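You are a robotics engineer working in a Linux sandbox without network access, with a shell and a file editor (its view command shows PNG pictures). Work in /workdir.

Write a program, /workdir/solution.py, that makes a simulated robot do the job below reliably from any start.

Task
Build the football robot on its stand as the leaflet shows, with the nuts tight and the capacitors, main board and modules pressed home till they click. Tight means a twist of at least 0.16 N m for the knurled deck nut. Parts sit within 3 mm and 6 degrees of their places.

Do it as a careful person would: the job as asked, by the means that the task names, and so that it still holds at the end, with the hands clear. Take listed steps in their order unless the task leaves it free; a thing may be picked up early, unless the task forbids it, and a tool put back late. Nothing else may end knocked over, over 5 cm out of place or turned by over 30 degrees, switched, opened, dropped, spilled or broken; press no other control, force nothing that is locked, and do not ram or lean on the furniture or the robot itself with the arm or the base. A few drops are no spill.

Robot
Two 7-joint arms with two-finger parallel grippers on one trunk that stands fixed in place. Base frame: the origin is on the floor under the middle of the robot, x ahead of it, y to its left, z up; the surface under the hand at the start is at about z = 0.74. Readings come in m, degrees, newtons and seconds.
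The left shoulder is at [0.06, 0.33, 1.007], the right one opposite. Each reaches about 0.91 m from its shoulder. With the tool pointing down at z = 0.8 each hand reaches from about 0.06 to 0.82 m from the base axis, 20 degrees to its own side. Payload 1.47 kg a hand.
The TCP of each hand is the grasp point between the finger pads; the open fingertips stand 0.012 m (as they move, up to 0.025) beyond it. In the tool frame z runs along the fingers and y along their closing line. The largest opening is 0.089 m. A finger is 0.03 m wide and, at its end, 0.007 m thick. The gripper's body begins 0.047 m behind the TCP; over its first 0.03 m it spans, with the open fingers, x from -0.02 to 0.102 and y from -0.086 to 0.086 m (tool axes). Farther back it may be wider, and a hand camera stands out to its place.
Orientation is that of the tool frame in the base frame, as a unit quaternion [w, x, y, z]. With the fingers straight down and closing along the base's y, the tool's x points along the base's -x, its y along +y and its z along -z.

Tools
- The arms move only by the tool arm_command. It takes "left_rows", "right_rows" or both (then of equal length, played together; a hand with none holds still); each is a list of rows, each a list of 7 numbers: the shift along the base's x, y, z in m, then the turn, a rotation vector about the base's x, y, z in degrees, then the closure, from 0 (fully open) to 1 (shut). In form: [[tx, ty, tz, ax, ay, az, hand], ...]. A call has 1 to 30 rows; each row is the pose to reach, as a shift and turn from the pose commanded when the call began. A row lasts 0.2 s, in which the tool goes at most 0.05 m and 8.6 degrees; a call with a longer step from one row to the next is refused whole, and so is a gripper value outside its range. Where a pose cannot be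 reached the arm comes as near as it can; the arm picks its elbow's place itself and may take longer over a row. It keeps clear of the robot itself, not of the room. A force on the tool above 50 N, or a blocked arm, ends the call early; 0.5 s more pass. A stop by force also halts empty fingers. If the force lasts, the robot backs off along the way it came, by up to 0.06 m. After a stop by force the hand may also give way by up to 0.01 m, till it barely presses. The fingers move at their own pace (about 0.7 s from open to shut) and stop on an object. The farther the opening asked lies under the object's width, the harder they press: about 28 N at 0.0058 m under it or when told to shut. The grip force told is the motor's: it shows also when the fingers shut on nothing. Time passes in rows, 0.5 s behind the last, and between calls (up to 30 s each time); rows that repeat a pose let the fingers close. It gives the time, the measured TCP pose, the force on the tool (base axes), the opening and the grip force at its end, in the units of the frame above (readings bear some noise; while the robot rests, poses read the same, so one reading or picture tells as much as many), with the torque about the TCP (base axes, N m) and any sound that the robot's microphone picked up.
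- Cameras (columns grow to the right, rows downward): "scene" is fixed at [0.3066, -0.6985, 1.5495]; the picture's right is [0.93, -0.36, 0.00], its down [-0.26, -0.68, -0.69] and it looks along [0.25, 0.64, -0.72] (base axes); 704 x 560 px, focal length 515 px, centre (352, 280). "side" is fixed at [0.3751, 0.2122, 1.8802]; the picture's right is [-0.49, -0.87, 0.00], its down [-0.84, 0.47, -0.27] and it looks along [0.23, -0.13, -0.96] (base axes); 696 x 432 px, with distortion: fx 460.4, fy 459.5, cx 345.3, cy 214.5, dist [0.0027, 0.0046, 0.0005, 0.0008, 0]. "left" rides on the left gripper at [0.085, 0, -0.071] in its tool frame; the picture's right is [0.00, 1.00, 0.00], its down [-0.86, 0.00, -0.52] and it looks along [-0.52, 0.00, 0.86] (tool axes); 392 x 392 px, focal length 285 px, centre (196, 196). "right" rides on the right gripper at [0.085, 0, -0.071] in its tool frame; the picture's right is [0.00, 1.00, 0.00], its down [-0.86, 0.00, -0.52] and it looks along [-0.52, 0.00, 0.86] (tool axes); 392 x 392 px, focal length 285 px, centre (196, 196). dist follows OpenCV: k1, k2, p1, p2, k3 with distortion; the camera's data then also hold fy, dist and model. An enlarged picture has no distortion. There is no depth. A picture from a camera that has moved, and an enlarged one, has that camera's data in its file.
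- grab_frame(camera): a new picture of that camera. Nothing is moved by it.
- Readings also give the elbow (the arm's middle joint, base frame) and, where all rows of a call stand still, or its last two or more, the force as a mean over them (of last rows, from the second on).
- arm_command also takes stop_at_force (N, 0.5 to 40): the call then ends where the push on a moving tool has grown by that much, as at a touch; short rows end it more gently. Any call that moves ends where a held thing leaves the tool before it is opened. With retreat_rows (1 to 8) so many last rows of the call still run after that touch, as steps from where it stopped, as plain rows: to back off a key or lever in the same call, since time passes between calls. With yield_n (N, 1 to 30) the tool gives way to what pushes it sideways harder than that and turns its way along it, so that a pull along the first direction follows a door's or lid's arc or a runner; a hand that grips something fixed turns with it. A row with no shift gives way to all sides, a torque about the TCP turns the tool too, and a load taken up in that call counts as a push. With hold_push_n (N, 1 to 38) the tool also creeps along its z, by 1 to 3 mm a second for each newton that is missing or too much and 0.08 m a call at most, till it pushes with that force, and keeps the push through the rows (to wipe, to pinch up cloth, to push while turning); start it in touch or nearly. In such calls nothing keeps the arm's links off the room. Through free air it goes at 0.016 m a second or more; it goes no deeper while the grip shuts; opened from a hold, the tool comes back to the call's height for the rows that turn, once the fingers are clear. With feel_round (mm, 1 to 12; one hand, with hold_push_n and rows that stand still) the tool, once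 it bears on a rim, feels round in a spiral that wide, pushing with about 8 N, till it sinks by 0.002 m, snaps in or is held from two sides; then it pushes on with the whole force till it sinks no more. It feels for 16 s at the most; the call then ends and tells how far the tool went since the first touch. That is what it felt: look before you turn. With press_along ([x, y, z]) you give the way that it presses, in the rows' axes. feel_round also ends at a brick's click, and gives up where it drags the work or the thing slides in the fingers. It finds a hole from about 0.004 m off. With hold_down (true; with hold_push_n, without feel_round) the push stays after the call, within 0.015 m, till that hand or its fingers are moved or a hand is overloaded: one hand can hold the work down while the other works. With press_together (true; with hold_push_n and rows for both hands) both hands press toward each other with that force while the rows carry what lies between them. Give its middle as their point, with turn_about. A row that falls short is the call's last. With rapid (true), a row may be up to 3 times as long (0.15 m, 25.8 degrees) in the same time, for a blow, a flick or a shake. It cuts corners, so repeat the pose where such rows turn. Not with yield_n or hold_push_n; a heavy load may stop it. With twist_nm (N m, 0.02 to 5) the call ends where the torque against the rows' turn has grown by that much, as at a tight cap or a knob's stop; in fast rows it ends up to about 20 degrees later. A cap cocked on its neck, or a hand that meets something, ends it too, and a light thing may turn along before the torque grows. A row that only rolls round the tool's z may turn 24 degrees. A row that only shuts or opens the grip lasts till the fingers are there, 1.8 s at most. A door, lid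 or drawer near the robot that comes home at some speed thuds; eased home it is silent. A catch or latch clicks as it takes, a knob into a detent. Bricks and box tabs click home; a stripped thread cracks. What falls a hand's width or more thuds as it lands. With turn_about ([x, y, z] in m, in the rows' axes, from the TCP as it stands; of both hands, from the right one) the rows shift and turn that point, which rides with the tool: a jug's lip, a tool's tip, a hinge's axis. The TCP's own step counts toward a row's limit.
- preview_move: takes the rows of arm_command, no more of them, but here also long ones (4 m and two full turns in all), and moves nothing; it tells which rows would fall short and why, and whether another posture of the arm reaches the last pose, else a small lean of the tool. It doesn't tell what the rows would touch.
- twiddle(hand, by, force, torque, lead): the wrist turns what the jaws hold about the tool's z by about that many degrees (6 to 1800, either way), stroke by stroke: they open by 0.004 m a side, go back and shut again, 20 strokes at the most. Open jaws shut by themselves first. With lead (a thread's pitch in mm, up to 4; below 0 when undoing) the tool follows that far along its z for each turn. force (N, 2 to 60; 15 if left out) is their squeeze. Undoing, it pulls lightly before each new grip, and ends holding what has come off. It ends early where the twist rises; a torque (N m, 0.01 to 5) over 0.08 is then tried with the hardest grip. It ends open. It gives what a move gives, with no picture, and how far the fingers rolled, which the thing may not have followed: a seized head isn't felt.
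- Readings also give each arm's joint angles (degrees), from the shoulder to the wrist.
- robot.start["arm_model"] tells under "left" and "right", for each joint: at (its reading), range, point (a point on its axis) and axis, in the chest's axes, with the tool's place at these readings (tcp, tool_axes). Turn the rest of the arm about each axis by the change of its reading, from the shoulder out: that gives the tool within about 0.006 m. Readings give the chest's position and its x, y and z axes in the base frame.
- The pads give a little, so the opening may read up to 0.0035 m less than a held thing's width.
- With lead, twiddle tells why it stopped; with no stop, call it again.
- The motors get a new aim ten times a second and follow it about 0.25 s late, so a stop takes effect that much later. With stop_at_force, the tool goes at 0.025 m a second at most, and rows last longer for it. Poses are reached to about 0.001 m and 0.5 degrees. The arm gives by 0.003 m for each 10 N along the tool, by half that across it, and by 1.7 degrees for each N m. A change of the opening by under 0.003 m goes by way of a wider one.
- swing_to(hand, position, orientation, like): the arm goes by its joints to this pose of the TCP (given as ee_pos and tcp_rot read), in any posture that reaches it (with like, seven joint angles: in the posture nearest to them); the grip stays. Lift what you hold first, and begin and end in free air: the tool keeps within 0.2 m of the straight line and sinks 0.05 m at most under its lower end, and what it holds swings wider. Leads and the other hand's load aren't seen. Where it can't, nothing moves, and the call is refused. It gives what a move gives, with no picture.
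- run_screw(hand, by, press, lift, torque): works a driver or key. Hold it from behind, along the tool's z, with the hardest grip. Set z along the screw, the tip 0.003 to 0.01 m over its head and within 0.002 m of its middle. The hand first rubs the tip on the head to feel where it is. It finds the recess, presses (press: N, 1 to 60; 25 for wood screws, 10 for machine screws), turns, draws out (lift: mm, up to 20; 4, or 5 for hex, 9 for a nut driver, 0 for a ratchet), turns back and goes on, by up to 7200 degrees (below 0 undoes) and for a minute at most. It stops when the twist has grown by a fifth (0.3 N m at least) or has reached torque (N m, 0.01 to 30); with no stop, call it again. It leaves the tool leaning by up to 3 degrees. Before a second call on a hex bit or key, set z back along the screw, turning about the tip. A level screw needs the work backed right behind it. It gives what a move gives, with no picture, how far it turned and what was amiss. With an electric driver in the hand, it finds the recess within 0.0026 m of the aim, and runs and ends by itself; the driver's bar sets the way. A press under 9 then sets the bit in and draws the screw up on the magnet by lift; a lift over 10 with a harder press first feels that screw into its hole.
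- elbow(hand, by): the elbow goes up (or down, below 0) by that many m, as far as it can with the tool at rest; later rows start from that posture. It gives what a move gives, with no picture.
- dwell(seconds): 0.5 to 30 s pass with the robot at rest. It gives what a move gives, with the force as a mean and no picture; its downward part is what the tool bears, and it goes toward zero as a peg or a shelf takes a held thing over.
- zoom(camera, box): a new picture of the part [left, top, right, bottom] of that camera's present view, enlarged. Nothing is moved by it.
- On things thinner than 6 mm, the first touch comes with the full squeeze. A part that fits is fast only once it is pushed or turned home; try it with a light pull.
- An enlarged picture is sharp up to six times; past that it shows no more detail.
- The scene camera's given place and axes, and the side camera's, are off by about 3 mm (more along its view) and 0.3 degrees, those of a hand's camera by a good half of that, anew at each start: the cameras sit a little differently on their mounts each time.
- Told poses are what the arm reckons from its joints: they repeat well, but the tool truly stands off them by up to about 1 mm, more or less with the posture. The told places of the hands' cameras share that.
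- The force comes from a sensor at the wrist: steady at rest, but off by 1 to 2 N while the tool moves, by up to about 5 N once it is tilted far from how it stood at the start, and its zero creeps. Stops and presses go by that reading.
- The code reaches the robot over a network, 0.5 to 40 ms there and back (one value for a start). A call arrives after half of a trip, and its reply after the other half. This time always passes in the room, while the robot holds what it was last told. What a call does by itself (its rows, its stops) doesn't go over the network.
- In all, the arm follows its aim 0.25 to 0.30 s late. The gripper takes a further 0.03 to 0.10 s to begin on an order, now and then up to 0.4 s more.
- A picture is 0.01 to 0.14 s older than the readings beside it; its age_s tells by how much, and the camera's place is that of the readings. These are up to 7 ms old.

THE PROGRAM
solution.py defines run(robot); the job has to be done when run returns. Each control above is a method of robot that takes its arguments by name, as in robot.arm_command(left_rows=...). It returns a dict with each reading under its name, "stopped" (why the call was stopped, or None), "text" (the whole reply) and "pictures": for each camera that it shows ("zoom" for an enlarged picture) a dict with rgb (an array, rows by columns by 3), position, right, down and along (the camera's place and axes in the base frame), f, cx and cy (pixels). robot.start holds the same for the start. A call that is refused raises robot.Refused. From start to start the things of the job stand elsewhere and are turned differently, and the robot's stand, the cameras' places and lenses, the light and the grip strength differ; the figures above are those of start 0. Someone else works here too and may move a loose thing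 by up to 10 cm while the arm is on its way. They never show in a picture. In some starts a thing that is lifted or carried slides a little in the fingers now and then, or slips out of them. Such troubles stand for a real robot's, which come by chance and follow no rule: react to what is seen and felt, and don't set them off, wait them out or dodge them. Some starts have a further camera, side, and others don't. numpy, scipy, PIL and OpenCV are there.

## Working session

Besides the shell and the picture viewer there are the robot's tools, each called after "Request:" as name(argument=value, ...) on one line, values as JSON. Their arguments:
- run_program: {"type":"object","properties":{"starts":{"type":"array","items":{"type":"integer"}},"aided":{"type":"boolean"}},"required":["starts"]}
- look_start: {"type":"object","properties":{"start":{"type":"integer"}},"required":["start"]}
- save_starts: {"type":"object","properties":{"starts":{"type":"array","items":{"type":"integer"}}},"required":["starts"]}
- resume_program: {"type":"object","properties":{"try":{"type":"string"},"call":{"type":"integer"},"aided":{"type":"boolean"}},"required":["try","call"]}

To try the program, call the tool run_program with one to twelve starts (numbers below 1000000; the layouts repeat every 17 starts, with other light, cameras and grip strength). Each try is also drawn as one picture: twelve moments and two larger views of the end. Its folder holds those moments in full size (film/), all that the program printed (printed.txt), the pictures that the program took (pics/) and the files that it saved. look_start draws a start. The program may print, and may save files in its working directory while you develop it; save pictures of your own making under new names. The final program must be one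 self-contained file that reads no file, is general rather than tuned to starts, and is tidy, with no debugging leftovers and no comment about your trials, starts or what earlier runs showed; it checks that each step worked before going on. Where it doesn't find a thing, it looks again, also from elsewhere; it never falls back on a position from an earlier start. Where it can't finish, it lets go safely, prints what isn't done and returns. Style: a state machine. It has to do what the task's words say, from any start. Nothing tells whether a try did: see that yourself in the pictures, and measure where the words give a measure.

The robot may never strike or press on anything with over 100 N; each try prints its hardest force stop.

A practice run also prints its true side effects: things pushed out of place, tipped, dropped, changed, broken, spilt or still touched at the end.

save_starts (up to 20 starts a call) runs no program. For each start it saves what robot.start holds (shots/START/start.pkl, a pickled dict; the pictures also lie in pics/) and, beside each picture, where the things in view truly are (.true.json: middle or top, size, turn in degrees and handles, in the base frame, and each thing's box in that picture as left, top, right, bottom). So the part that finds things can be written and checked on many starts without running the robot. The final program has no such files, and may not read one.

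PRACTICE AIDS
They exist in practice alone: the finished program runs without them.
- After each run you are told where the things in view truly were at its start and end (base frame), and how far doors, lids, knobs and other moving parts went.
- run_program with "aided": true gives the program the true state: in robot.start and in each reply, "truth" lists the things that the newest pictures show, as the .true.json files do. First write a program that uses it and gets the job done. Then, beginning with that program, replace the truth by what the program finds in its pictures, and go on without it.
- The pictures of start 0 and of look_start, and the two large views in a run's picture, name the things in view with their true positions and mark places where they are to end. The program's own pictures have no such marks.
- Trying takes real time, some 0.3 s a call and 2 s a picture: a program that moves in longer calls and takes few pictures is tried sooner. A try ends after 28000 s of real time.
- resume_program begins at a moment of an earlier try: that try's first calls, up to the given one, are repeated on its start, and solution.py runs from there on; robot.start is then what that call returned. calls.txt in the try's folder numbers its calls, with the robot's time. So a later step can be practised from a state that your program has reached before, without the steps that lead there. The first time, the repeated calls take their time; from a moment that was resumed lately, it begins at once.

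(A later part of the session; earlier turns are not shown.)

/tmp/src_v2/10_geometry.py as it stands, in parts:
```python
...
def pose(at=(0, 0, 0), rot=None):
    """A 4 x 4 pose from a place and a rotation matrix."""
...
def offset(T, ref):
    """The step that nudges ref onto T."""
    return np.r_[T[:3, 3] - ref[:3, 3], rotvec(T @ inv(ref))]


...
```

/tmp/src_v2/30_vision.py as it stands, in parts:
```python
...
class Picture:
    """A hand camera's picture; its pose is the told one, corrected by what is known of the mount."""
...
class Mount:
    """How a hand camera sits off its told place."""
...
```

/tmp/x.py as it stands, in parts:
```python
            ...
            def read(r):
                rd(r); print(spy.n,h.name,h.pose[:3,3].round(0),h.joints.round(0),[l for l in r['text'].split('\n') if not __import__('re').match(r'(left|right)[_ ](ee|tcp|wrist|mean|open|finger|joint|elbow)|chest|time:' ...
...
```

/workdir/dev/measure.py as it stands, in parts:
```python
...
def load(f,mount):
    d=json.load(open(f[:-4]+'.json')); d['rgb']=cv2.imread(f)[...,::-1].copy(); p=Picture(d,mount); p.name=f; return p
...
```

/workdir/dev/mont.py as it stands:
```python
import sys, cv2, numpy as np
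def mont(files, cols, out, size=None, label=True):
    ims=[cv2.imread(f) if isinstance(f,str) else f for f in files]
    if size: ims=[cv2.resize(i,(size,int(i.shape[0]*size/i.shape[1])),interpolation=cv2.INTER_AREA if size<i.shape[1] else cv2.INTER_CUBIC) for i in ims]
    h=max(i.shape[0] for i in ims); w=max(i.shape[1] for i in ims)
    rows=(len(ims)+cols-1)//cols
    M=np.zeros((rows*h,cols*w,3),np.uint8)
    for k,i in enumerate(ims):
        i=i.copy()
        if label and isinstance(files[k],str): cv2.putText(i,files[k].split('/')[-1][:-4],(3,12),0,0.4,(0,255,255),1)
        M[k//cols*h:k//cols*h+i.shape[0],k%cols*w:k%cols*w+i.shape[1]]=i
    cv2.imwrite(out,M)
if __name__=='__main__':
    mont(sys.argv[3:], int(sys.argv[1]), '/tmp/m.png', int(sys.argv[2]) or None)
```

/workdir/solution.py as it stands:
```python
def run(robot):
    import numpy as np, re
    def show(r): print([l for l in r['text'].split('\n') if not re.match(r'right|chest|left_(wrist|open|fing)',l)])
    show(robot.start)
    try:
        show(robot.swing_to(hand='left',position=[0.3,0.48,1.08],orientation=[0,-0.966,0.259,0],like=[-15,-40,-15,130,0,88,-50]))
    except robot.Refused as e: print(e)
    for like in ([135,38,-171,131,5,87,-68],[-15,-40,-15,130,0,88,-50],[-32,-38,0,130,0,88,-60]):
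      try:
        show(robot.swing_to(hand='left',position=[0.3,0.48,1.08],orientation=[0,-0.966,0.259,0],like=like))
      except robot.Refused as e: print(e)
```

```bash
cd /workdir && cat dev/mk.py dev/x_dev.py dev/data.py dev/build.sh dev/stats.py; ls dev runs
```

```text
"""usage: mk.py [RUN CALL] [-s 'stop expr'] [-x extra.py] -> solution.py with the dev harness"""
import sys,glob,subprocess,argparse
a=argparse.ArgumentParser(); a.add_argument('run',nargs='?'); a.add_argument('call',nargs='?',type=int); a.add_argument('-s'); a.add_argument('-x'); a.add_argument('-t'); a=a.parse_args()
x=''
if a.run:
    fs=sorted(glob.glob(f'/workdir/runs/{a.run}*/**/state_{a.call:04d}_{a.t or "*"}.pkl',recursive=True),key=lambda f:__import__('os').path.getmtime(f)); print(fs[0])
    x+=f'RESUME={open(fs[0],"rb").read()!r}\n'
if a.s: x+=f'def stop(job,state):\n    return {a.s}\n'
if a.x: x+=open(a.x).read()
open('/tmp/x.py','w').write(x+'\n')
subprocess.run(['bash','/workdir/dev/build.sh','/tmp/x.py','dev/x_dev.py'])
def run(robot):
    import pickle, time, os, json, re, traceback
    np.set_printoptions(precision=2,suppress=True,linewidth=200)
    RESUME=globals().get('RESUME'); spent={}; cams={}; out_file=open('log.txt','w')
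    def say(*a): print(*a,file=out_file,flush=True)
    class Spy:
        Refused=robot.Refused; n=0; start=dict(robot.start); last=robot.start
        def __getattr__(s,name):
            def f(**k):
                s.n+=1
                t=time.time(); r=getattr(robot,name)(**k); spent[name]=spent.get(name,0)+time.time()-t
                if 'left_ee_pos' in r: s.last=r
                s.truth=r.get('truth') or s.truth
                for l in r['text'].split('\n'):
                    if l.startswith('heard') or (l.startswith('stopped') and 'as much as was asked' not in l): say('      !',s.n,l[:230])
                return r
            return f
    spy=Spy(); spy.truth=[]
    if RESUME:
        d=pickle.loads(RESUME); spy.start=d['start']; spy.n=d['n']
    job=Job(spy); state=State.SURVEY
    def dump(state):
        sc=job.scene; w=job.way
        d=dict(n=spy.n,state=state.name,start={k:v for k,v in spy.start.items() if k not in('pictures','truth')},last={k:v for k,v in spy.last.items() if k not in('pictures','truth')},
            things=[(t.kind.name,t.pose,t.borne,t.merit,t.seated and STEPS.index(t.seated)+1) for t in sc.things],thing=sc.things.index(job.thing) if job.thing in sc.things else None,
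            mounts=[h.mount.error for h in job.hands],closure=[h.closure for h in job.hands],heard=[h.heard for h in job.hands],hand=job.hands.index(job.hand),held=job.held,
            way=w and (job.hands.index(w.hand),(w.grip.tool,w.grip.width,w.grip.pitch,w.grip.final),w.opening,w.goal,w.final),step=job.step and STEPS.index(job.step),
            extra={k:v for k,v in vars(job).items() if isinstance(v,(int,float,bool,np.ndarray,np.bool_)) and k!='held'})
        pickle.dump(d,open(f'state_{spy.n:04d}_{state.name}.pkl','wb'))
    if RESUME:
        sc=job.scene; sc.things=[Thing(KINDS[n],T,b,m,STEPS[k-1] if k else None) for n,T,b,m,k in d['things']]; job.thing=None if d['thing'] is None else sc.things[d['thing']]
        for h,m,c,he in zip(job.hands,d['mounts'],d['closure'],d['heard']): h.mount.error=m; h.closure=c; h.read(d["last"]); h.aim=h.pose; h.heard=he
        job.hand=job.hands[d['hand']]; job.held=d['held']; spy.last=d['last']; vars(job).update(d['extra'])
        if d['way']: a,g,o,goal,fin=d['way']; job.way=Plan(job.hands[a],Grip(*g),o,goal,fin)
        state=State[d['state']]
    TN={'drive':'drive unit','solenoid':'kicker solenoid','dribbler':'dribbler head','sleeve':'spacer sleeve','deck':'deck plate','battery':'battery pack','capacitor':'kicker capacitor','nut':'knurled deck nut','board':'main board'}
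    def vs_truth(kind,T):
        c=apply(T,kind.shape.middle); tt=[t for t in spy.truth if t['name']==TN.get(kind.name)]
        if not tt: return ''
        t=min(tt,key=lambda t:np.linalg.norm(np.array(t['centre'])*1000-c))
        return f"[truth-est {(np.array(t['centre'])*1000-c).round(1)} tilt {t['tilt']}/{angle(T[:3,2],Z):.0f} yaw {t['yaw']}/{heading(T[:3,0]):.0f}]"
    def save(tag,p,shape,T):
        im=np.ascontiguousarray(p.rgb[...,::-1]); o=Outline(p,shape,T,[t.body for t in job.scene.things if t.kind.shape is not shape and not (shape is CHASSIS and t.kind.name=='chassis')])
        if len(o.index):
            for q,s in zip(p.project(o.locate(T)[0])[0],o.signed): cv2.circle(im,tuple(int(round(x*8)) for x in q),7,(0,255,0) if s else (255,0,255),-1,cv2.LINE_AA,3)
        cv2.imwrite(f'v_{spy.n:04d}_{tag}.jpg',im,[cv2.IMWRITE_JPEG_QUALITY,85])
    def log(tag,*what):
        out=[]
        for w in what:
            if isinstance(w,tuple) and isinstance(w[0],Picture): save(tag,*w)
            elif isinstance(w,Picture): save(tag,w,*job.thing.body)
            elif isinstance(w,Thing): out.append(vs_truth(w.kind,w.pose))
            elif isinstance(w,Exception): out.append(str(w)[:200] if isinstance(w,(Trouble,robot.Refused)) else 'BUG '+traceback.format_exc())
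            elif isinstance(w,(float,np.floating)): out.append(f'{w:.2f}')
            elif isinstance(w,str): out.append(' '.join(l for l in w.split('\n') if not re.match(r'(left|right)[_ ](ee|tcp|wrist|mean|open|finger|joint|elbow)|chest|time:|stopped|heard',l)))
            else: out.append(str(w))
        say('    ',spy.n,tag,*out)
    job.log=log
    def spy_pic(h):
        take=h.picture
        def picture(box=None):
            p=take(box); cv2.imwrite(f'p_{spy.n:04d}.jpg',p.rgb[...,::-1],[cv2.IMWRITE_JPEG_QUALITY,96,cv2.IMWRITE_JPEG_SAMPLING_FACTOR,cv2.IMWRITE_JPEG_SAMPLING_FACTOR_444])
            cams[spy.n]=dict(hand=h.name,told=p.told,tool=p.tool,f=p.f,centre=p.centre,opening=h.opening,truth=spy.truth); return p
        h.picture=picture
    for h in job.hands: spy_pic(h)
    t0=time.time()
    if 'before' in globals(): state=before(job,state,spy) or state
    while state is not State.DONE:
        dump(state)
        if 'stop' in globals() and stop(job,state): break
        say(spy.n,state.name,job.step.name if job.step else '',f't{time.time()-t0:.0f} r{spy.last["time"]:.0f}')
        was=state; state=job.advance(state)
        if was is State.SURVEY: say('   ',' '.join(f'{t.kind.name} {t.merit:.2f}' for t in job.scene.things),'MISSING',[k.name for k in KINDS.values() if job.scene.missing(k)])
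        if was is State.CALIBRATE: say('   ',[offset(h.mount.error,np.eye(4)) for h in job.hands],job.chassis.pose[:3,3],heading(job.chassis.pose[:3,0]))
        if was is State.INSPECT and job.thing: say(f'    {job.thing.middle.round(0)} merit {job.thing.merit:.2f} borne {job.thing.borne:.2f}',vs_truth(job.thing.kind,job.thing.pose))
        if was is State.PLAN and state is State.PICK:
            w=job.way; say('   ',w.hand.name,f'w{w.grip.width} p{w.grip.pitch} open {w.opening:.0f} final {w.final} goal {w.goal[:3,3].round(0)}')
        if was is State.REVIEW: say('    chassis',job.chassis.pose[:3,3],heading(job.chassis.pose[:3,0]))
    pickle.dump(cams,open('cams.pkl','wb'))
    print('calls',spy.n,'real',round(time.time()-t0),{k:round(v) for k,v in spent.items()},'cpu',round(time.process_time()),'left',len(job.steps))
import os; os.environ['OMP_NUM_THREADS']=os.environ['OPENBLAS_NUM_THREADS']='1'
import sys,glob,json,pickle,os,time; sys.path.insert(0,'/workdir/dev')
from mont import mont
for f in sorted(glob.glob('/workdir/src/[0-6]*.py')): exec(compile(open(f).read(),f,'exec'))
src=open('/workdir/dev/measure.py').read(); exec(src[src.index('def load'):])
np.set_printoptions(precision=2,suppress=True,linewidth=170)
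SH={'drive unit':DRIVE,'kicker solenoid':SOLENOID,'dribbler head':DRIBBLER,'spacer sleeve':SLEEVE,'deck plate':DECK,'battery pack':BATTERY,'kicker capacitor':CAPACITOR,'knurled deck nut':NUT,'main board':BOARD}
def survey_pics(run):
    fs=sorted(glob.glob(f'/workdir/runs/{run}/pics/*zoom.png'))[:16]; MR,ML=Mount(),Mount()
    return [load(f,MR if k<8 else ML) for k,f in enumerate(fs)]
def true_pose(t):
    sh=SH[t['name']]; R=turn(Z,t['yaw'])
    if t['name']=='drive unit' and t['tilt']>90: R=turn(Z,t['yaw']+180)@turn(Y,-t['tilt'])
    elif t['name']=='drive unit': R=R@turn(Y,-t['tilt'])
    return shift(*np.array(t['centre'])*1000)@R@shift(*-sh.middle)
TN={'drive unit':'drive','kicker solenoid':'solenoid','dribbler head':'dribbler','spacer sleeve':'sleeve','deck plate':'deck','battery pack':'battery','kicker capacitor':'capacitor','knurled deck nut':'nut','main board':'board'}
def survey9(run):
    fs=[f for f in sorted(glob.glob(f'/workdir/runs/{run}/pics/*.png')) if '/000_' not in f][:17]; ML,MR=Mount(),Mount()
    pics=[load(f,ML if k<9 else MR) for k,f in enumerate(fs)]
    for p in pics:
        p.tool=p.told@inv(HAND_CAMERA); p.blockers=[(fingers(89),p.tool)]
    return pics
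def compare(scene,truth):
    out=[]
    for name,kind in KINDS.items():
        line=''
        for th in scene.all(name):
            T=th.pose; sh=kind.shape; c=th.middle; tt=[t_ for t_ in truth if TN.get(t_['name'])==name]; e=f'{c.round(0)} {heading(T[:3,0]):.0f}' if th.merit<1.2 else ''
            tilt=angle(T[:3,2],Z)
            if tt:
                t_=min(tt,key=lambda t_:np.linalg.norm(np.array(t_['centre'])*1000-c)); d=np.linalg.norm(c-np.array(t_['centre'])*1000)
                dy=0 if sh.round or tilt>30 else (heading(T[:3,0])-t_['yaw']+180)%360-180
                if name=='dribbler': dy=(dy+90)%180-90
                e=f"" if d<7 and abs(tilt-t_['tilt'])<9 and abs(dy)<9 else f"BAD {c.round(0)} d {d:.0f} tilt {tilt:.0f}/{t_['tilt']} dy {dy:.0f}"
            line+=f' {th.merit:.2f}'+(f' {e},' if e else '')
        out.append(name+(' MISSING' if scene.missing(kind) else '')+line)
    return ' '.join(out)
def run_dir(run): return sorted(glob.glob(f'/workdir/runs/{run}*'),key=len)[0]
def state(run,n,kind='*'): return pickle.load(open(glob.glob(f'{run_dir(run)}/state_{n:04d}_{kind}.pkl')[0],'rb'))
def scene_of(d):
    sc=Scene(); sc.things=[Thing(KINDS[n],T,b,m,STEPS[k-1] if k else None) for n,T,b,m,k in d['things']]; return sc
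def pic(run,n,d):
    c=pickle.load(open(run_dir(run)+'/cams.pkl','rb'))[n]; p=Picture.__new__(Picture); p.rgb=cv2.imread(f'{run_dir(run)}/p_{n:04d}.jpg')[...,::-1].copy()
    p.mount=Mount(); p.mount.error=d['mounts'][c['hand']=='right']; p.f,p.centre,p.told,p.tool,p.truth,p.n=c['f'],c['centre'],c['told'],c['tool'],c['truth'],n
    p.blockers=[(fingers(round(c['opening'])),p.tool),(PALM_FRONT,p.tool)]; return p
def pics(run,a,b,d): return [pic(run,n,d) for n in sorted(pickle.load(open(run_dir(run)+'/cams.pkl','rb'))) if a<n<=b]

def job_of(run,n,kind='*'):
    d=state(run,n,kind)
    class R: start=d['start']
    job=Job(R); job.scene=sc=scene_of(d); job.thing=None if d['thing'] is None else sc.things[d['thing']]
    for h,m,c in zip(job.hands,d['mounts'],d['closure']): h.mount.error=m; h.closure=c; h.read(d["last"]); h.aim=h.pose
    job.hand=job.hands[d['hand']]; job.held=d['held']; vars(job).update(d['extra'])
    if d['way']: a,g,o,goal,fin=d['way']; job.way=Plan(job.hands[a],Grip(*g),o,goal,fin)
    return job,d
#!/bin/bash
# usage: build.sh [extra files...]  -> solution.py = src/*.py + extras
cd /workdir; python - "$@" <<'P'
import sys,glob
parts=[open(f).read().strip('\n') for f in sorted(glob.glob('src/*.py'))+sys.argv[1:]]
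open('solution.py','w').write('\n\n\n'.join(parts)+'\n')
P
python -m py_compile solution.py && wc -l solution.py
import sys,glob,re,collections,numpy as np
S=collections.defaultdict(list)
for f in sorted(sum((glob.glob(f'/workdir/runs/{a}*/log.txt') for a in sys.argv[1:]),[])):
    step=''
    for l in open(f):
        m=re.match(r'(\d+) ([A-Z]+) (\w*)',l)
        if m: step=m[3]; continue
        w=l.replace('[',' ').replace(']',' ').split()
        if len(w)<3: continue
        if w[1]=='hover': S['hover',step].append(w[2][1:])
        elif w[1]=='held': S['held',step].append(w[2][1:])
        elif w[1]=='SLID': S['SLID',step].append(f.split('/')[-2][4:]+':'+w[0])
        elif w[1]=='down': S['down',step].append('%.1f'%float(w[2]))
        elif w[1]=='felt': S['felt',step].append('%.1f(%.1f,%.1f)'%tuple(map(float,w[2:5])))
        elif w[1]=='pressed': S['pressed',step].append('%.1f%s'%(float(w[2]),'s'*('snap' in l)))
        elif w[1]=='tips': S['tips',step].append('%.1f%s'%(float(w[4]),'s'*('snap' in l)))
        elif w[1]=='sits': S['sits',w[2]].append('%s/%.1f/%.0f'%(w[3][1:],np.linalg.norm(np.array(w[4:7],float)),np.linalg.norm(np.array(w[7:10],float))))
        elif w[1]=='grip': S['grip',step].append('%.1f'%(float(w[2])-float(w[3])))
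        elif w[1]=='twiddle': S['twiddle',''].append('%.0f/%.1f'%(float(w[2]),float(w[3])))
for k in sorted(S):
    v=S[k]
    if k[0] in('held','hover') and len(v)>12: v=sorted(v); v=v[:6]+['..',v[len(v)//2],'..',v[-1]]
    if k[0]=='grip': v=sorted(v,key=float); v=v[:2]+v[-2:]
    if k[0]=='sits' and len(v)>14: v=sorted(v)[:4]+['..']+sorted(v,key=lambda x:float(x.split('/')[1]))[-5:]+[f'n={len(v)}']
    print(*k,*v)
dev:
base.py
build.sh
data.py
fit0.py
fit1.py
fit2.py
fit3.py
measure.py
mk.py
mont.py
ortho.py
shapes0.py
stats.py
t_plan.py
t_search.py
truth.py
ts.sh
x_dev.py
x_survey.py

runs:
002_start0
003_start0
004_start13
005_start13
006_start13
007_start0
007_start1
007_start2
007_start4
007_start5
007_start7
008_start0
008_start1
009_start17
009_start18
009_start19
009_start20
009_start21
009_start22
009_start23
009_start24
009_start25
010_start0
011_start0
012_start0
013_start0
014_start0
015_start0
016_start1
016_start2
016_start3
016_start4
017_start2
018_start2
019_start2
```

```bash
cd /workdir && bash dev/build.sh && python dev/stats.py 016 && grep -n -E "trouble|!|SLID" runs/016_start1/log.txt runs/016_start4/log.txt | grep -v "snap" | cut -c1-220 | head -50
```

```text
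1917 solution.py
SLID capacitor start3:368 start3:398
SLID deck start3:535
SLID dribbler start3:108
SLID drive start3:292
SLID nut start3:605
SLID sleeve start4:415
SLID solenoid start1:88
down battery 0.5 0.4
down board 2.7 1.8
down capacitor 0.4 0.2 -0.5 -0.6 0.2 -0.1
down deck 0.9 -0.6 0.6
down dribbler 0.3 -0.2 0.0
down drive -0.3 -0.3 -0.8 0.3 2.2 1.4 2.3 1.0 -0.3 -0.2 0.3 0.3
down gyro 5.2 5.0
down nut 6.5 6.4 6.5 6.7 6.6 6.5 13.6
down radio 5.0 5.2
down sleeve -0.3 -0.1 -0.2 1.4 1.2 34.7 2.0 43.7 76.2
down solenoid 1.2 2.1 1.2
felt gyro 1.4(0.2,-0.3) 1.1(-0.1,-0.5)
felt nut 5.9(1.4,1.3)
felt radio 1.3(0.4,0.5) 1.5(0.5,0.5)
felt sleeve 1.0(-0.1,-1.6) 1.4(0.6,1.1) 1.8(0.9,-1.3)
grip battery 0.7 0.7 0.7 0.8
grip board 0.0 0.0 0.0 0.0
grip capacitor -0.4 -0.4 0.1 0.1
grip deck 0.0 0.1 0.1 0.2
grip dribbler 0.0 0.0 0.0 0.1
grip drive -0.1 -0.1 0.2 0.5
grip gyro -0.1 0.0 -0.1 0.0
grip nut -22.6 -0.3 0.2 0.2
grip radio 0.1 0.2 0.1 0.2
grip sleeve -1.0 -0.9 0.0 0.0
grip solenoid -0.2 -0.1 -0.1 0.0
held battery .53 .56 .53 .50 .64 .56 .54 .50 .50 .49
held board .72 .67 .65 .65 .64 .62
held capacitor .52 .54 .55 .55 .55 .56 .. .58 .. .73
held deck .61 .67 .68 .47 .68 .69 .62 .67 .67
held dribbler .77 .65 .57 .62 .63 .51 .76 .66 .51
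held drive .40 .45 .46 .46 .47 .47 .. .54 .. .63
held gyro .70 .67 .66 .70 .65 .61
held nut .43 .44 .45 .54 .55 .55 .. .58 .. .68
held radio .72 .56 .64 .72 .67 .63
held sleeve .42 .44 .46 .50 .51 .52 .. .62 .. .71
held solenoid .48 .46 .22 .48 .46 .39 .51 .51 .40
hover battery .51 .47 .46 .49
hover board .57 .64 .55
hover capacitor .69 .67 .61 .59 .70 .71
hover deck .57 .54 .63
hover dribbler .70 .68 .69
hover drive .42 .48 .51 .52 .53 .53 .. .57 .. .64
hover gyro .71 .68
hover nut .34 .45 .56 .52 .52 .32 .52 .50 .51
hover radio .71 .72
hover sleeve .67 .64 .61 .63 .66 .58 .60 .58 .57
hover solenoid .49 .49 .47
pressed board 1.8s 1.8s
pressed capacitor 0.4s 0.2s -0.5s -0.6s 0.2s -0.1s
pressed gyro 1.4s 1.1s
pressed radio 1.3s 1.5s
sits battery .50/0.6/1 .54/1.3/1 .58/0.7/1 .54/1.4/0
sits board .62/1.3/0 .61/1.7/0
sits capacitor .54/0.8/1 .55/0.9/0 .56/0.5/1 .55/0.5/0 .62/0.4/0 .54/0.2/0
sits deck .71/0.9/2 .70/0.5/2 .68/0.5/2
sits dribbler .56/1.3/1 .47/1.0/1 .57/0.7/1 .45/2.4/0 .58/0.7/0 .41/0.3/0
sits drive .45/1.9/1 .48/2.4/1 .49/0.3/1 .49/1.9/1 .. .45/1.9/1 .49/1.9/1 .49/2.0/1 .49/2.2/1 .48/2.4/1 n=25
sits gyro .74/0.8/1 .76/0.7/1
sits nut .67/0.5/1 .54/0.9/1 .53/0.9/0 .61/2.0/0 .65/1.1/0 .69/1.5/0 .68/1.0/1
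sits radio .76/0.4/1 .77/0.4/1
sits sleeve .44/1.9/2 .46/0.8/0 .48/1.3/1 .49/0.4/1 .. .71/1.4/1 .65/1.4/1 .75/1.5/1 .44/1.9/2 .63/2.9/0 n=19
sits solenoid .44/1.0/0 .33/1.2/1 .41/0.9/0 .27/1.6/3 .33/1.9/1 .55/0.7/1 .32/1.5/1
twiddle  990/4.4 2070/1.3 2179/1.0 1000/4.2 2070/1.4 2179/1.1 1140/3.0 2180/0.2 1160/4.8 2189/1.5 960/4.5 2030/3.2 2167/2.4 1130/4.8 2158/2.1 1060/4.5 2130/2.5 2170/2.4
runs/016_start1/log.txt:17:     88 SLID 0.47
runs/016_start1/log.txt:150:      ! 331 heard: thud
runs/016_start1/log.txt:151:      ! 331 stopped in row 28 (right hand): the held thing left the tool; the commanded pose is now the measured one
runs/016_start1/log.txt:152:     331 trouble stopped in row 28 (right hand): the held thing left the tool; the commanded pose is now the measured one
runs/016_start1/log.txt:329:      ! 613 stopped: the twist at the wrist rose to the torque asked for
runs/016_start1/log.txt:353:      ! 650 stopped: the twist at the wrist rose to the torque asked for
runs/016_start1/log.txt:376:      ! 682 stopped: the twist at the wrist rose to the torque asked for
runs/016_start1/log.txt:389:      ! 707 stopped in row 8 (left hand): the held thing left the tool; the commanded pose is now the measured one
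runs/016_start1/log.txt:390:     707 trouble the board has slipped out
runs/016_start1/log.txt:430:      ! 769 stopped in row 3 (right hand): it sank and bears again, or is held from two sides; the commanded pose is now the measured one
runs/016_start1/log.txt:454:      ! 799 stopped in row 3 (right hand): it sank and bears again, or is held from two sides; the commanded pose is now the measured one
runs/016_start4/log.txt:208:     415 SLID 0.64
runs/016_start4/log.txt:243:     467 trouble the right hand fell short by 5 mm and 1 degrees
runs/016_start4/log.txt:250:     478 trouble the right hand fell short by 5 mm and 1 degrees
runs/016_start4/log.txt:267:      ! 506 stopped in row 3 (right hand): it sank and bears again, or is held from two sides; the commanded pose is now the measured one
runs/016_start4/log.txt:320:      ! 578 stopped: the twist at the wrist rose to the torque asked for
runs/016_start4/log.txt:343:      ! 614 stopped: the twist at the wrist rose to the torque asked for
runs/016_start4/log.txt:375:      ! 668 stopped in row 3 (right hand): it sank and bears again, or is held from two sides; the commanded pose is now the measured one
runs/016_start4/log.txt:380:      ! 675 stopped: the twist at the wrist rose to the torque asked for
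runs/016_start4/log.txt:424:      ! 746 stopped in row 3 (right hand): it sank and bears again, or is held from two sides; the commanded pose is now the measured one
runs/016_start4/log.txt:448:      ! 775 stopped in row 3 (right hand): it sank and bears again, or is held from two sides; the commanded pose is now the measured one
```

```bash
cd /workdir && sed -n 1,60p runs/016_start1/log.txt | cut -c1-230; cat dev/ts.sh dev/t_search.py | head -60
```

```text
0 SURVEY solenoid t0 r0
    chassis 1.49 leaflet 1.34 rail 1.39 rack 1.41 board 1.66 dribbler 1.70 deck 1.65 sleeve 1.61 sleeve 1.56 sleeve 1.54 gyro 1.70 radio 1.73 drive 1.49 drive 1.45 drive 1.43 capacitor 1.56 capacitor 1.42 nut 1.62 nut 1.61 solenoi
38 CALIBRATE solenoid t256 r52
    [array([-0.6 ,  0.87,  1.6 , -0.08, -0.03, -0.02]), array([ 0.84, -0.94,  1.19, -0.02,  0.13,  0.04])] [ 534.79 -100.15  768.29] -89.96632182701228
63 CHOOSE solenoid t335 r159
63 INSPECT solenoid t335 r159
    [ 441. -410.  755.] merit 1.40 borne 0.43 [truth-est [ 0.2  1.2 -0.5] tilt 0/0 yaw 27.0/27]
72 PLAN solenoid t354 r188
    right w26 p0 open 42 final True goal [ 518. -100.  768.]
72 PICK solenoid t354 r188
     76 hover 0.49 [truth-est [-0.3  0.8 -0.5] tilt 0/0 yaw 27.0/27]
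     81 grip 26.00 26 [0.05 0.12 0.21]
     83 held 0.48 [-0.22  0.01 -0.11 -0.01 -0.   -0.11] 0.53 [ 0.8   0.16  0.48  0.01 -2.3   0.08] 26.00
83 ALIGN solenoid t371 r212
     85 held 0.46 [-0.05 -0.    0.02 -0.01 -0.35 -0.09] 0.45 [-1.12 -0.04  1.01  0.02 -0.81 -0.1 ] 26.00
     88 held 0.22 [ 0.15  0.09  0.08 -0.03 -0.18  0.1 ] 0.46 [ 1.38  0.07  2.75 -0.01  1.7   0.09] 26.00
     88 SLID 0.47
     89 chassis 0.46 [ 0.12 -0.02  0.04 -0.01 -0.01 -0.11]
89 INSERT solenoid t386 r223
     92 over 10.77 [ 0.04  0.14 10.78  0.19  0.31 -0.34]
     93 down 1.18 [-0.06  0.34  1.18 -0.37  0.08  0.12] [ 0.2 -0.1 -1.3] True [] [ 168. -197. 1250.]
95 VERIFY solenoid t395 r232
     96 sits solenoid 0.44 [ 0.76 -0.19 -0.55 -0.04 -0.33 -0.31]
96 CHOOSE dribbler t396 r232
96 INSPECT dribbler t396 r232
    [ 479. -296.  768.] merit 1.64 borne 0.65 [truth-est [ 0.4  0.2 -0.7] tilt 0/0 yaw -107.0/73]
102 PLAN dribbler t411 r250
    right w16 p0 open 32 final True goal [ 475. -100.  768.]
102 PICK dribbler t411 r250
     105 hover 0.70 [truth-est [ 0.2  0.3 -0.7] tilt 0/0 yaw -107.0/73]
     110 grip 16.10 16 [-0.02  0.14  0.39]
     112 held 0.77 [ 0.18 -0.01  0.15  0.18 -0.11 -0.07] 0.73 [-0.16 -0.09  1.39  0.29  0.18 -0.01] 16.10
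112 ALIGN dribbler t426 r266
     114 held 0.65 [-0.03  0.01  0.04  0.1  -0.09  0.04] 0.65 [-0.17 -0.02  0.28  0.13 -0.09  0.05] 16.10
     117 held 0.57 [ 0.04 -0.02  0.01  0.03  0.04  0.01] 0.57 [ 0.03 -0.02  0.05  0.03  0.05  0.02] 16.10
     118 chassis 0.44 [ 0.33 -0.24  0.29 -0.04 -0.01  0.03]
118 INSERT dribbler t438 r274
     121 over 11.60 [-0.3   0.23 11.6   0.22  0.24  0.06]
     122 down 0.30 [ 0.1  -0.37  0.3  -0.02 -0.33  0.06] [ 0.  -0.1  1. ] True [] [ 143. -251. 1282.]
124 VERIFY dribbler t445 r283
     125 sits dribbler 0.56 [ 1.24 -0.44  0.15  0.04 -0.76 -0.22]
125 CHOOSE drive t446 r283
125 INSPECT drive t446 r283
    [ 318. -101.  760.] merit 1.57 borne 0.64 [truth-est [-0.2  0.6 -0.6] tilt 95/95 yaw -152.0/-153]
131 PLAN drive t466 r299
    left w56.6 p60 open 73 final False goal [ 465. -301.  743.]
131 PICK drive t467 r299
     136 hover 0.57 [truth-est [ 0.7  0.6 -0.4] tilt 95/95 yaw -152.0/-154]
     139 grip 56.80 56.60 [ 0.32  0.5  -0.25]
     141 held 0.57 [-0.29 -0.12 -0.15 -0.04 -0.5  -0.01] 0.57 [-0.5  -0.1   0.03 -0.02 -0.61 -0.01] 56.80
141 STAGE drive t492 r328
     144 held 0.55 [ 0.09  0.12  0.06  0.07  0.31 -0.  ] 0.57 [-0.04  0.05  0.19 -0.05  0.24 -0.06] 56.80
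     145 staged True [0.9 3.4 0. ] 740.74
147 INSPECT drive t512 r345
    [ 463. -301.  769.] merit 1.53 borne 0.58 [truth-est [ 0.1  0.1 -0.6] tilt 13/13 yaw 160.0/159]
157 PLAN drive t543 r373
    right w36.4 p0 open 52 final True goal [ 577. -141.  768.]
157 PICK drive t543 r373
     160 hover 0.57 [truth-est [-0.3 -0.2 -0.7] tilt 13/13 yaw 160.0/160]
     165 grip 36.30 36.40 [0.09 0.13 0.22]
cd /workdir
python dev/t_search.py 009_start{17,18,19,20} > /tmp/a.txt 2>&1 & python dev/t_search.py 009_start{21,22,23,24,25} > /tmp/b.txt 2>&1; wait; cat /tmp/a.txt /tmp/b.txt
import os; os.environ['OMP_NUM_THREADS']=os.environ['OPENBLAS_NUM_THREADS']='1'
exec(open('/workdir/dev/data.py').read()); cv2.setNumThreads(1)
for run in sys.argv[1:]:
    pics=survey9(run); truth=json.load(open(f'/workdir/runs/{run}/truth.json')); t0=time.time()
    sc=Scene(); sc.find_fixtures(pics); t1=time.time(); sc.take_in(pics)
    print(run,'t %.0f %.0f'%(t1-t0,time.time()-t1),compare(sc,truth),flush=True)
    pickle.dump([(t.kind.name,t.pose) for t in sc.things],open(f'/tmp/{run}.pkl','wb'))
    mont([draw(p,sc.bodies()) for p in pics],5,f'/tmp/{run}.png')
```

```bash
cd /workdir && python dev/mont.py 4 400 $(ls runs/016_start*/v_*SLID.jpg) && grep -B1 SLID runs/016_start*/log.txt | cut -c1-200
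```

```text
runs/016_start1/log.txt-     88 held 0.22 [ 0.15  0.09  0.08 -0.03 -0.18  0.1 ] 0.46 [ 1.38  0.07  2.75 -0.01  1.7   0.09] 26.00
runs/016_start1/log.txt:     88 SLID 0.47
--
runs/016_start3/log.txt-     108 held 0.62 [-0.01  0.34  0.06  0.03 -0.6   0.03] 0.73 [-0.73  0.5   2.1   0.11 -0.36  0.06] 16.00
runs/016_start3/log.txt:     108 SLID 0.73
--
runs/016_start3/log.txt-     292 held 0.40 [-0.54  0.22  0.34  0.03 -0.64  0.24] 0.56 [-1.88  0.49  2.6  -0.23 -0.11  0.29] 56.80
runs/016_start3/log.txt:     292 SLID 0.56
--
runs/016_start3/log.txt-     368 held 0.59 [-0.33  0.03  0.09  0.27 -1.16  0.  ] 0.72 [-1.64 -0.04  2.52  0.77 -0.47  0.  ] 22.10
runs/016_start3/log.txt:     368 SLID 0.73
--
runs/016_start3/log.txt-     398 held 0.60 [-0.94  0.05 -0.03  0.26 -1.23  0.  ] 0.73 [-2.16 -0.02  2.17  0.75 -0.58  0.  ] 22.10
runs/016_start3/log.txt:     398 SLID 0.73
--
runs/016_start3/log.txt-     535 held 0.47 [0.48 0.   0.3  0.07 1.21 0.17] 0.61 [ 0.41 -0.02  1.71  0.12  0.23  0.04] 13.90
runs/016_start3/log.txt:     535 SLID 0.61
--
runs/016_start3/log.txt-     605 held 0.43 [ 1.12  0.38  0.36  0.03 -0.09  0.  ] 0.58 [ 0.5   0.51  1.53  0.03  0.97 -0.  ] 22.80
runs/016_start3/log.txt:     605 SLID 0.58
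--
runs/016_start4/log.txt-     415 held 0.50 [ 0.84  0.15  0.23 -0.   -0.08 -0.  ] 0.64 [ 0.5   0.15  0.83  0.05 -1.11  0.  ] 12.00
runs/016_start4/log.txt:     415 SLID 0.64
```

View /tmp/m.png

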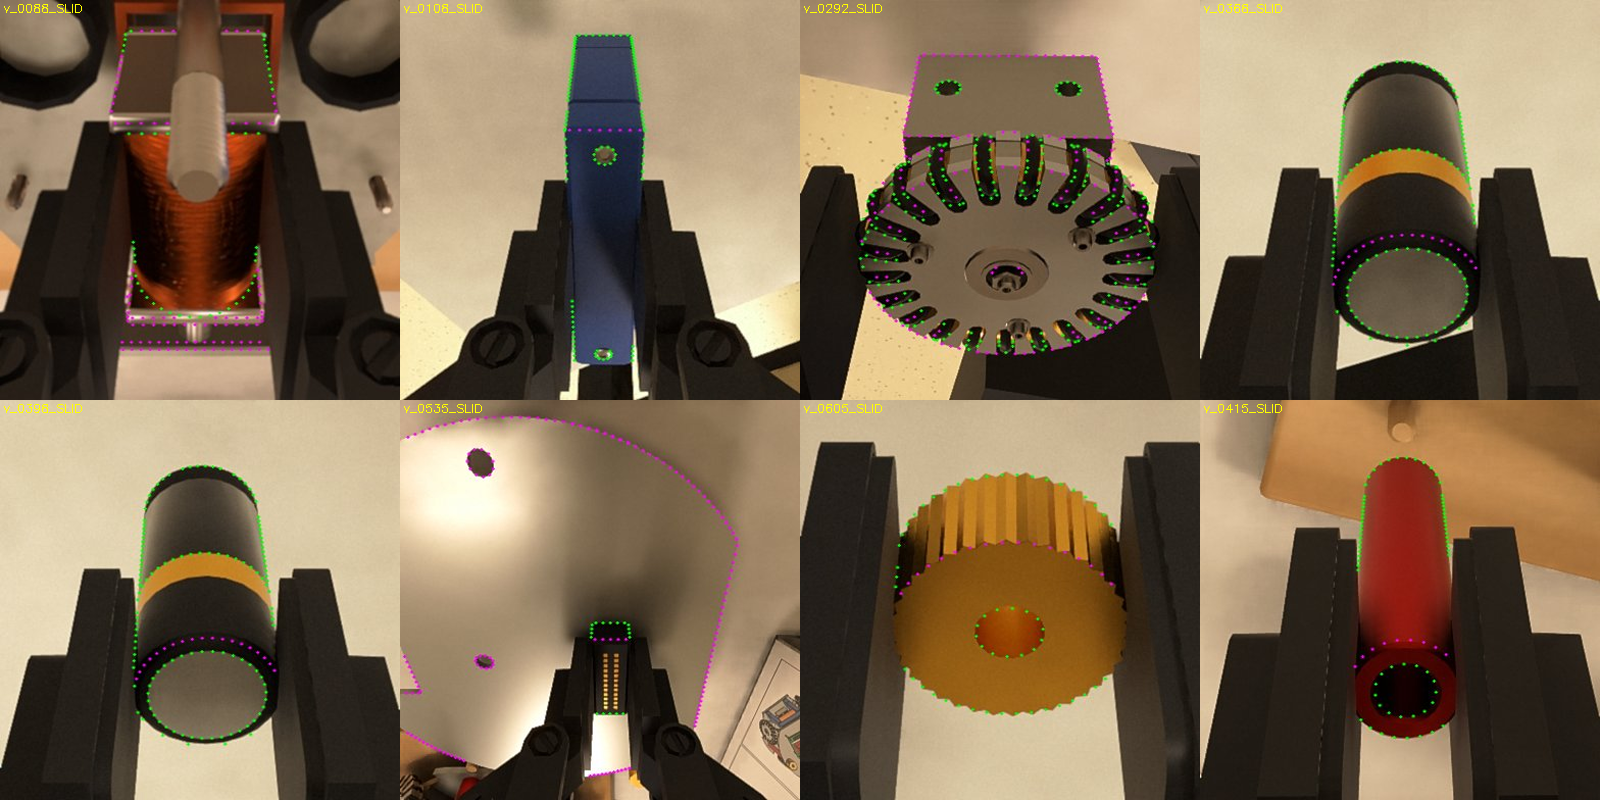

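```bash
cd /workdir && python - <<'P'
exec(open('dev/data.py').read())
for k in sorted(os.listdir('shots'),key=int):
    s=pickle.load(open(f'shots/{k}/start.pkl','rb')); out=[]
    for h in ('left','right'):
        w,*xyz=s[h+'_tcp_rot']; T=pose(np.array(s[h+'_ee_pos'])*1000,Rotation.from_quat([*xyz,w]).as_matrix()); p=Picture(s['pictures'][h],Mount())
        out+=[offset(inv(T)@p.told,HAND_CAMERA).round(1),p.f,p.rgb.shape[:2]]
    print(k,*out)
P
grep -E "array|held|right w|left w|SLID| down " runs/016_start3/log.txt | cut -c1-170 | head -90
```

```text
0 [-0.9 -0.9  1.2  0.1  0.  -0.1] 285.1 (392, 392) [-0.4 -1.3  1.1  0.   0.1 -0.1] 285.1 (392, 392)
1 [-0.1 -1.2  1.1  0.1  0.   0. ] 285.1 (392, 392) [ 0.3 -1.   1.   0.1  0.   0.1] 285.1 (392, 392)
2 [ 1.2  1.1  0.9  0.  -0.  -0. ] 285.1 (392, 392) [ 0.3  1.3  0.9 -0.   0.  -0.1] 285.1 (392, 392)
3 [ 0.4  0.9  1.  -0.  -0.1 -0. ] 285.1 (392, 392) [-0.3  0.8  0.8 -0.  -0.  -0.1] 285.1 (392, 392)
4 [ 1.  -0.9  1.5  0.  -0.1  0. ] 285.1 (392, 392) [ 1.2 -0.1  1.1  0.1 -0.   0. ] 285.1 (392, 392)
5 [-0.6  0.   0.6  0.   0.1  0. ] 285.1 (392, 392) [-0.7 -0.4  0.7  0.   0.1  0. ] 285.1 (392, 392)
6 [ 0.8  0.8  1.   0.   0.  -0.1] 285.1 (392, 392) [-0.2  1.   0.9 -0.  -0.   0. ] 285.1 (392, 392)
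7 [ 0.4  1.1  1.   0.  -0.  -0. ] 285.1 (392, 392) [-0.5  1.   0.9  0.   0.   0. ] 285.1 (392, 392)
8 [ 1.1 -0.5  1.4 -0.  -0.  -0. ] 285.1 (392, 392) [1.4 0.6 0.6 0.  0.1 0. ] 285.1 (392, 392)
9 [ 0.5 -0.9  1.2 -0.2  0.   0.1] 285.1 (392, 392) [ 1.1 -0.5  0.7 -0.2  0.1  0.1] 285.1 (392, 392)
10 [-0.   1.3  1.1 -0.1 -0.   0.1] 285.1 (392, 392) [-0.8  1.1  0.6 -0.1  0.   0.1] 285.1 (392, 392)
11 [-0.8 -0.6  1.1  0.  -0.1 -0.1] 285.1 (392, 392) [-0.5 -1.4  0.9  0.   0.  -0.1] 285.1 (392, 392)
12 [ 0.6  0.8  0.9 -0.  -0.   0.1] 285.1 (392, 392) [-0.1  0.8  0.8  0.   0.   0. ] 285.1 (392, 392)
13 [-0.8  0.5  0.7 -0.1  0.1  0.1] 285.1 (392, 392) [-1.  -0.2  1.1 -0.1  0.1  0.1] 285.1 (392, 392)
14 [-0.5  1.   0.8  0.  -0.   0. ] 285.1 (392, 392) [-1.1  0.4  1.1 -0.1 -0.  -0.1] 285.1 (392, 392)
15 [-0.9  0.1  1.   0.   0.1 -0.1] 285.1 (392, 392) [-1.1 -1.   1.   0.1  0.  -0.1] 285.1 (392, 392)
16 [-0.8  0.5  0.7  0.1 -0.  -0.1] 285.1 (392, 392) [-0.9 -0.2  1.   0.  -0.  -0.1] 285.1 (392, 392)
    [array([-0.84, -1.29,  0.74,  0.01, -0.12, -0.01]), array([-0.15, -1.63, -1.77, -0.13, -0.08, -0.08])] [535.94 -49.88 765.8 ] -90.09635232731883
    right w26 p0 open 42 final True goal [519. -50. 766.]
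     80 held 0.48 [ 0.73  0.46  0.11 -0.    0.88  0.25] 0.44 [ 0.52  0.43  1.38 -0.01 -0.9   0.27] 25.80
     82 held 0.46 [-0.06  0.16  0.03  0.02 -0.04 -0.02] 0.44 [-0.38  0.13  0.33  0.03 -0.17 -0.01] 25.80
     85 held 0.39 [0.01 0.06 0.01 0.   0.17 0.01] 0.38 [ 0.69  0.03  1.07  0.02  1.37 -0.01] 25.80
     89 down 2.12 [ 0.5   0.05  2.12  0.13  0.12 -0.31] [ 0.  -0.2 -0.1] True [] [ 113.  -74. 1149.]
    right w16 p0 open 32 final True goal [475. -51. 766.]
     108 held 0.62 [-0.01  0.34  0.06  0.03 -0.6   0.03] 0.73 [-0.73  0.5   2.1   0.11 -0.36  0.06] 16.00
     108 SLID 0.73
     110 held 0.63 [ 0.1   0.06  0.01 -0.01  0.08 -0.07] 0.63 [ 0.12  0.06  0.03 -0.01  0.1  -0.07] 16.00
     113 held 0.51 [ 0.01 -0.    0.01 -0.    0.01  0.  ] 0.51 [-0.   -0.    0.02 -0.01  0.01  0.  ] 16.00
     118 down -0.25 [ 0.31  0.53 -0.25  0.01  0.08 -0.02] [-1.2 -0.9  3.9] False [] [ 144. -216. 1269.]
    left w56.6 p72 open 73 final False goal [ 416. -276.  743.]
     136 held 0.45 [ 0.57  0.07  0.39  0.02 -0.09  0.05] 0.51 [-0.26  0.16  1.82 -0.18 -0.09  0.03] 56.80
     138 held 0.58 [ 0.17  0.07  0.52 -0.01  0.46 -0.06] 0.59 [-0.95  0.1   1.71 -0.17  0.02  0.02] 56.80
    right w36.4 p0 open 52 final True goal [577. -91. 766.]
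     160 held 0.47 [ 0.35  0.38  0.07 -0.   -0.1   0.06] 0.54 [-0.32  0.52  1.47 -0.1   0.08  0.05] 36.40
     163 held 0.46 [-0.18  0.05  0.11 -0.   -0.96 -0.08] 0.53 [-0.72  0.28  1.62 -0.19  0.33 -0.01] 36.40
     166 held 0.46 [-0.03  0.03  0.07 -0.02 -0.21 -0.05] 0.53 [-0.56  0.17  1.28 -0.14  0.71 -0.03] 36.40
     171 down 2.16 [0.23 0.22 2.09 0.43 0.07 0.05] [ 0.3 -0.1  0.4] True [] [ 258. -319. 1229.]
    right w56.6 p-48 open 73 final False goal [ 414. -278.  743.]
     196 held 0.55 [ 0.09  0.13  0.49  0.22 -1.42 -0.23] 0.60 [-0.98  0.25  2.66  0.33 -1.08 -0.12] 56.80
     199 held 0.51 [-0.02  0.05  0.35  0.1  -0.82 -0.02] 0.59 [-1.17  0.32  2.07 -0.03  0.24  0.12] 56.80
    right w36.4 p0 open 52 final True goal [577. -11. 766.]
     216 held 0.55 [-0.16  0.46  0.29  0.35 -1.15  0.14] 0.61 [-0.35  0.47  1.11  0.33  0.1   0.12] 36.40
     218 held 0.52 [-0.11  0.01  0.08  0.03 -0.08  0.07] 0.55 [-0.31  0.02  0.76  0.01  0.81  0.07] 36.40
     221 held 0.49 [ 0.01 -0.01  0.06  0.01  0.07  0.07] 0.53 [-0.4   0.05  1.38 -0.05  1.7   0.07] 36.40
     226 down 1.40 [-0.02 -0.26  1.34 -0.32  0.11  0.09] [-0.2 -0.5 -1. ] True [] [ 249. -214. 1206.]
    left w56.6 p60 open 73 final False goal [513. 503. 743.]
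     246 held 0.47 [ 0.02  0.07 -0.1   0.11 -0.67 -0.21] 0.54 [ 0.06 -0.01  2.39  0.33  0.93 -0.24] 57.10
     248 held 0.47 [ 0.56  0.02  0.61  0.03  0.87 -0.14] 0.55 [ 0.05 -0.03  2.41  0.31  1.47 -0.19] 57.10
    left w36.4 p0 open 52 final True goal [ 505. -100.  766.]
     264 held 0.50 [ 0.29  0.08  0.23 -0.14 -0.62  0.03] 0.57 [-0.34  0.23  1.99 -0.21  1.03 -0.03] 36.40
     266 held 0.50 [-0.1   0.11  0.11 -0.12 -0.26  0.07] 0.55 [-0.66  0.22  1.82 -0.14  1.46  0.1 ] 36.40
     269 held 0.47 [ 0.01 -0.03  0.04  0.03  0.11 -0.06] 0.53 [-0.41  0.11  1.23 -0.06  0.92  0.01] 36.40
     273 down 2.29 [ 0.15  0.15  2.28 -0.08 -0.23 -0.12] [ 0.  -0.1 -1.6] True [] [ 202.  161. 1207.]
    left w56.6 p-96 open 73 final False goal [535. 489. 753.]
     292 held 0.40 [-0.54  0.22  0.34  0.03 -0.64  0.24] 0.56 [-1.88  0.49  2.6  -0.23 -0.11  0.29] 56.80
     292 SLID 0.56
     294 held 0.57 [-0.09  0.02  0.05 -0.03  0.    0.11] 0.58 [-0.13  0.01  0.07 -0.06  0.15  0.09] 56.80
    left w56.6 p-48 open 73 final False goal [512. 503. 743.]
     312 held 0.58 [-0.05 -0.01  0.13 -0.05  0.09  0.1 ] 0.60 [-1.41  0.11  1.01 -0.02 -0.86  0.1 ] 56.80
     315 held 0.61 [-0.3  -0.01  0.16  0.06 -0.26 -0.01] 0.62 [-1.55  0.05  0.92  0.1  -1.3   0.04] 56.80
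    left w36.4 p0 open 52 final True goal [505.  -0. 766.]
     337 held 0.51 [ 0.17  0.08  0.12 -0.02 -0.44 -0.2 ] 0.57 [-0.73  0.05  2.01  0.07  0.17 -0.19] 36.40
     340 held 0.52 [-0.14  0.09  0.15 -0.02 -0.95 -0.12] 0.57 [-0.64  0.02  1.81  0.1   0.79 -0.09] 36.40
     343 held 0.50 [ 0.14  0.02 -0.01 -0.01  0.96 -0.05] 0.55 [-0.19  0.06  1.31  0.01  1.63  0.  ] 36.40
     348 down 1.04 [ 0.31 -0.4   1.04  0.15 -0.2  -0.02] [ 0.  -0.4 -1.7] True [] [ 305.  370. 1172.]
    right w22 p0 open 38 final True goal [537. -83. 766.]
     368 held 0.59 [-0.33  0.03  0.09  0.27 -1.16  0.  ] 0.72 [-1.64 -0.04  2.52  0.77 -0.47  0.  ] 22.10
     368 SLID 0.73
     370 held 0.54 [ 0.04  0.06 -0.04 -0.02  0.02 -0.  ] 0.54 [-0.32  0.07  0.75 -0.05  0.36 -0.  ] 22.10
     373 held 0.56 [ 0.01 -0.1  -0.06  0.09 -0.02  0.  ] 0.57 [-0.19 -0.13  0.35  0.13  0.15  0.  ] 22.10
     377 down -0.47 [-0.33 -0.31 -0.47  0.06 -0.06  0.26] [ 0.2 -0.9 -0.1] True ['heard: snap'] [ 191. -242. 1259.]
    right w22 p0 open 38 final True goal [537. -17. 766.]
     398 held 0.60 [-0.94  0.05 -0.03  0.26 -1.23  0.  ] 0.73 [-2.16 -0.02  2.17  0.75 -0.58  0.  ] 22.10
     398 SLID 0.73
     400 held 0.52 [-0.06 -0.03 -0.04  0.08 -0.11  0.  ] 0.52 [ 0.02 -0.07 -0.23  0.12 -0.2   0.  ] 22.10
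     403 held 0.58 [ 0.07  0.01 -0.04 -0.01  0.05 -0.  ] 0.58 [-0.13  0.04  0.38 -0.03  0.25 -0.  ] 22.10
     408 down -0.60 [-0.4   0.13 -0.6   0.09 -0.11 -0.13] [ 0.3 -1.3 -0.2] True ['heard: snap'] [ 208. -219. 1240.]
    right w12.9 p0 open 29 final True goal [559. -51. 766.]
     427 held 0.60 [-0.46  0.26  0.07 -0.02 -1.1   0.  ] 0.63 [-0.68  0.28  0.4   0.02 -1.23  0.  ] 12.20
     430 held 0.54 [ 0.01  0.16  0.06  0.02 -0.31  0.  ] 0.54 [-0.1   0.16  0.27  0.05 -0.25  0.  ] 12.20
     432 held 0.53 [-0.05  0.03  0.01  0.08 -0.1   0.  ] 0.52 [-1.12  0.03  1.98  0.07  0.95  0.  ] 12.20
     438 down 1.45 [ 0.31 -1.28  1.45 -0.12 -0.23 -0.06] [ 1.  -2.   0.6] True [] [ 208. -215. 1238.]
    right w12.9 p0 open 29 final True goal [ 544. -126.  766.]
     459 held 0.63 [-0.23  0.72  0.14 -0.18 -1.2  -0.  ] 0.63 [-1.41  0.77  2.29 -0.27 -0.01 -0.  ] 11.90
     462 held 0.63 [-0.05  0.04  0.01  0.03 -0.1   0.  ] 0.63 [-1.04  0.06  1.82  0.02  0.89  0.  ] 11.90
     464 held 0.66 [-0.01 -0.01  0.01  0.03 -0.02  0.  ] 0.65 [-0.06 -0.02  0.1   0.03  0.03  0.  ] 11.90
     470 down 1.23 [-0.46  0.43  1.22  0.31  0.2  -0.09] [0.2 0.6 0.8] True [] [ 211. -294. 1261.]
    right w12.9 p0 open 29 final True goal [546.  26. 766.]
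     489 held 0.46 [-1.    0.28  0.01 -0.04 -1.61  0.  ] 0.49 [-2.38  0.39  2.23 -0.09 -0.77 -0.  ] 12.20
     492 held 0.56 [-0.13  0.29  0.03  0.02 -0.36  0.  ] 0.56 [-0.21  0.29  0.13  0.04 -0.34  0.  ] 12.20
     494 held 0.54 [-0.07  0.02  0.    0.08 -0.1   0.  ] 0.55 [-0.11  0.01  0.05  0.1  -0.08  0.  ] 12.20
     499 down 34.69 [-0.06 -0.45 34.69 -0.12  0.06 -0.42] [ 2.2 -1.  -0.4] True [] [ 215. -216. 1234.]
      ! 500 stopped in row 3 (right hand): it sank and bears again, or is held from two sides; the commanded pose is now the measured one
    left w13.9 p0 open 30 final True goal [534. -50. 824.]
     535 held 0.47 [0.48 0.   0.3  0.07 1.21 0.17] 0.61 [ 0.41 -0.02  1.71  0.12  0.23  0.04] 13.90
     535 SLID 0.61
     538 held 0.68 [ 0.06  0.04  0.04 -0.    0.1  -0.  ] 0.68 [ 0.05  0.05  0.12  0.    0.05 -0.  ] 13.90
     540 held 0.69 [ 0.    0.02  0.02  0.   -0.01 -0.01] 0.69 [-0.01  0.02  0.09  0.   -0.05 -0.01] 13.90
     545 down -0.61 [ 0.3  -0.09 -0.65  0.12 -0.07 -0.04] [ 0.  -0.2  0.2] True [] [ 243.  253. 1228.]
    right w22.6 p0 open 39 final True goal [559. -49. 826.]
    right w22.6 p0 open 39 final True goal [559. -49. 826.]
     605 held 0.43 [ 1.12  0.38  0.36  0.03 -0.09  0.  ] 0.58 [ 0.5   0.51  1.53  0.03  0.97 -0.  ] 22.80
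     605 SLID 0.58
     608 held 0.66 [-0.03  0.03 -0.    0.   -0.13 -0.  ] 0.66 [-0.12  0.02  0.05  0.01 -0.33 -0.  ] 22.80
     610 held 0.66 [-0.01 -0.    0.    0.   -0.09 -0.  ] 0.66 [-0.09 -0.    0.05  0.   -0.23 -0.  ] 22.80
     615 down 6.73 [ 0.31  0.39  6.73  0.03 -0.04 -0.09] [1.1 0.  0.3] True [] [ 206. -233. 1248.]
```

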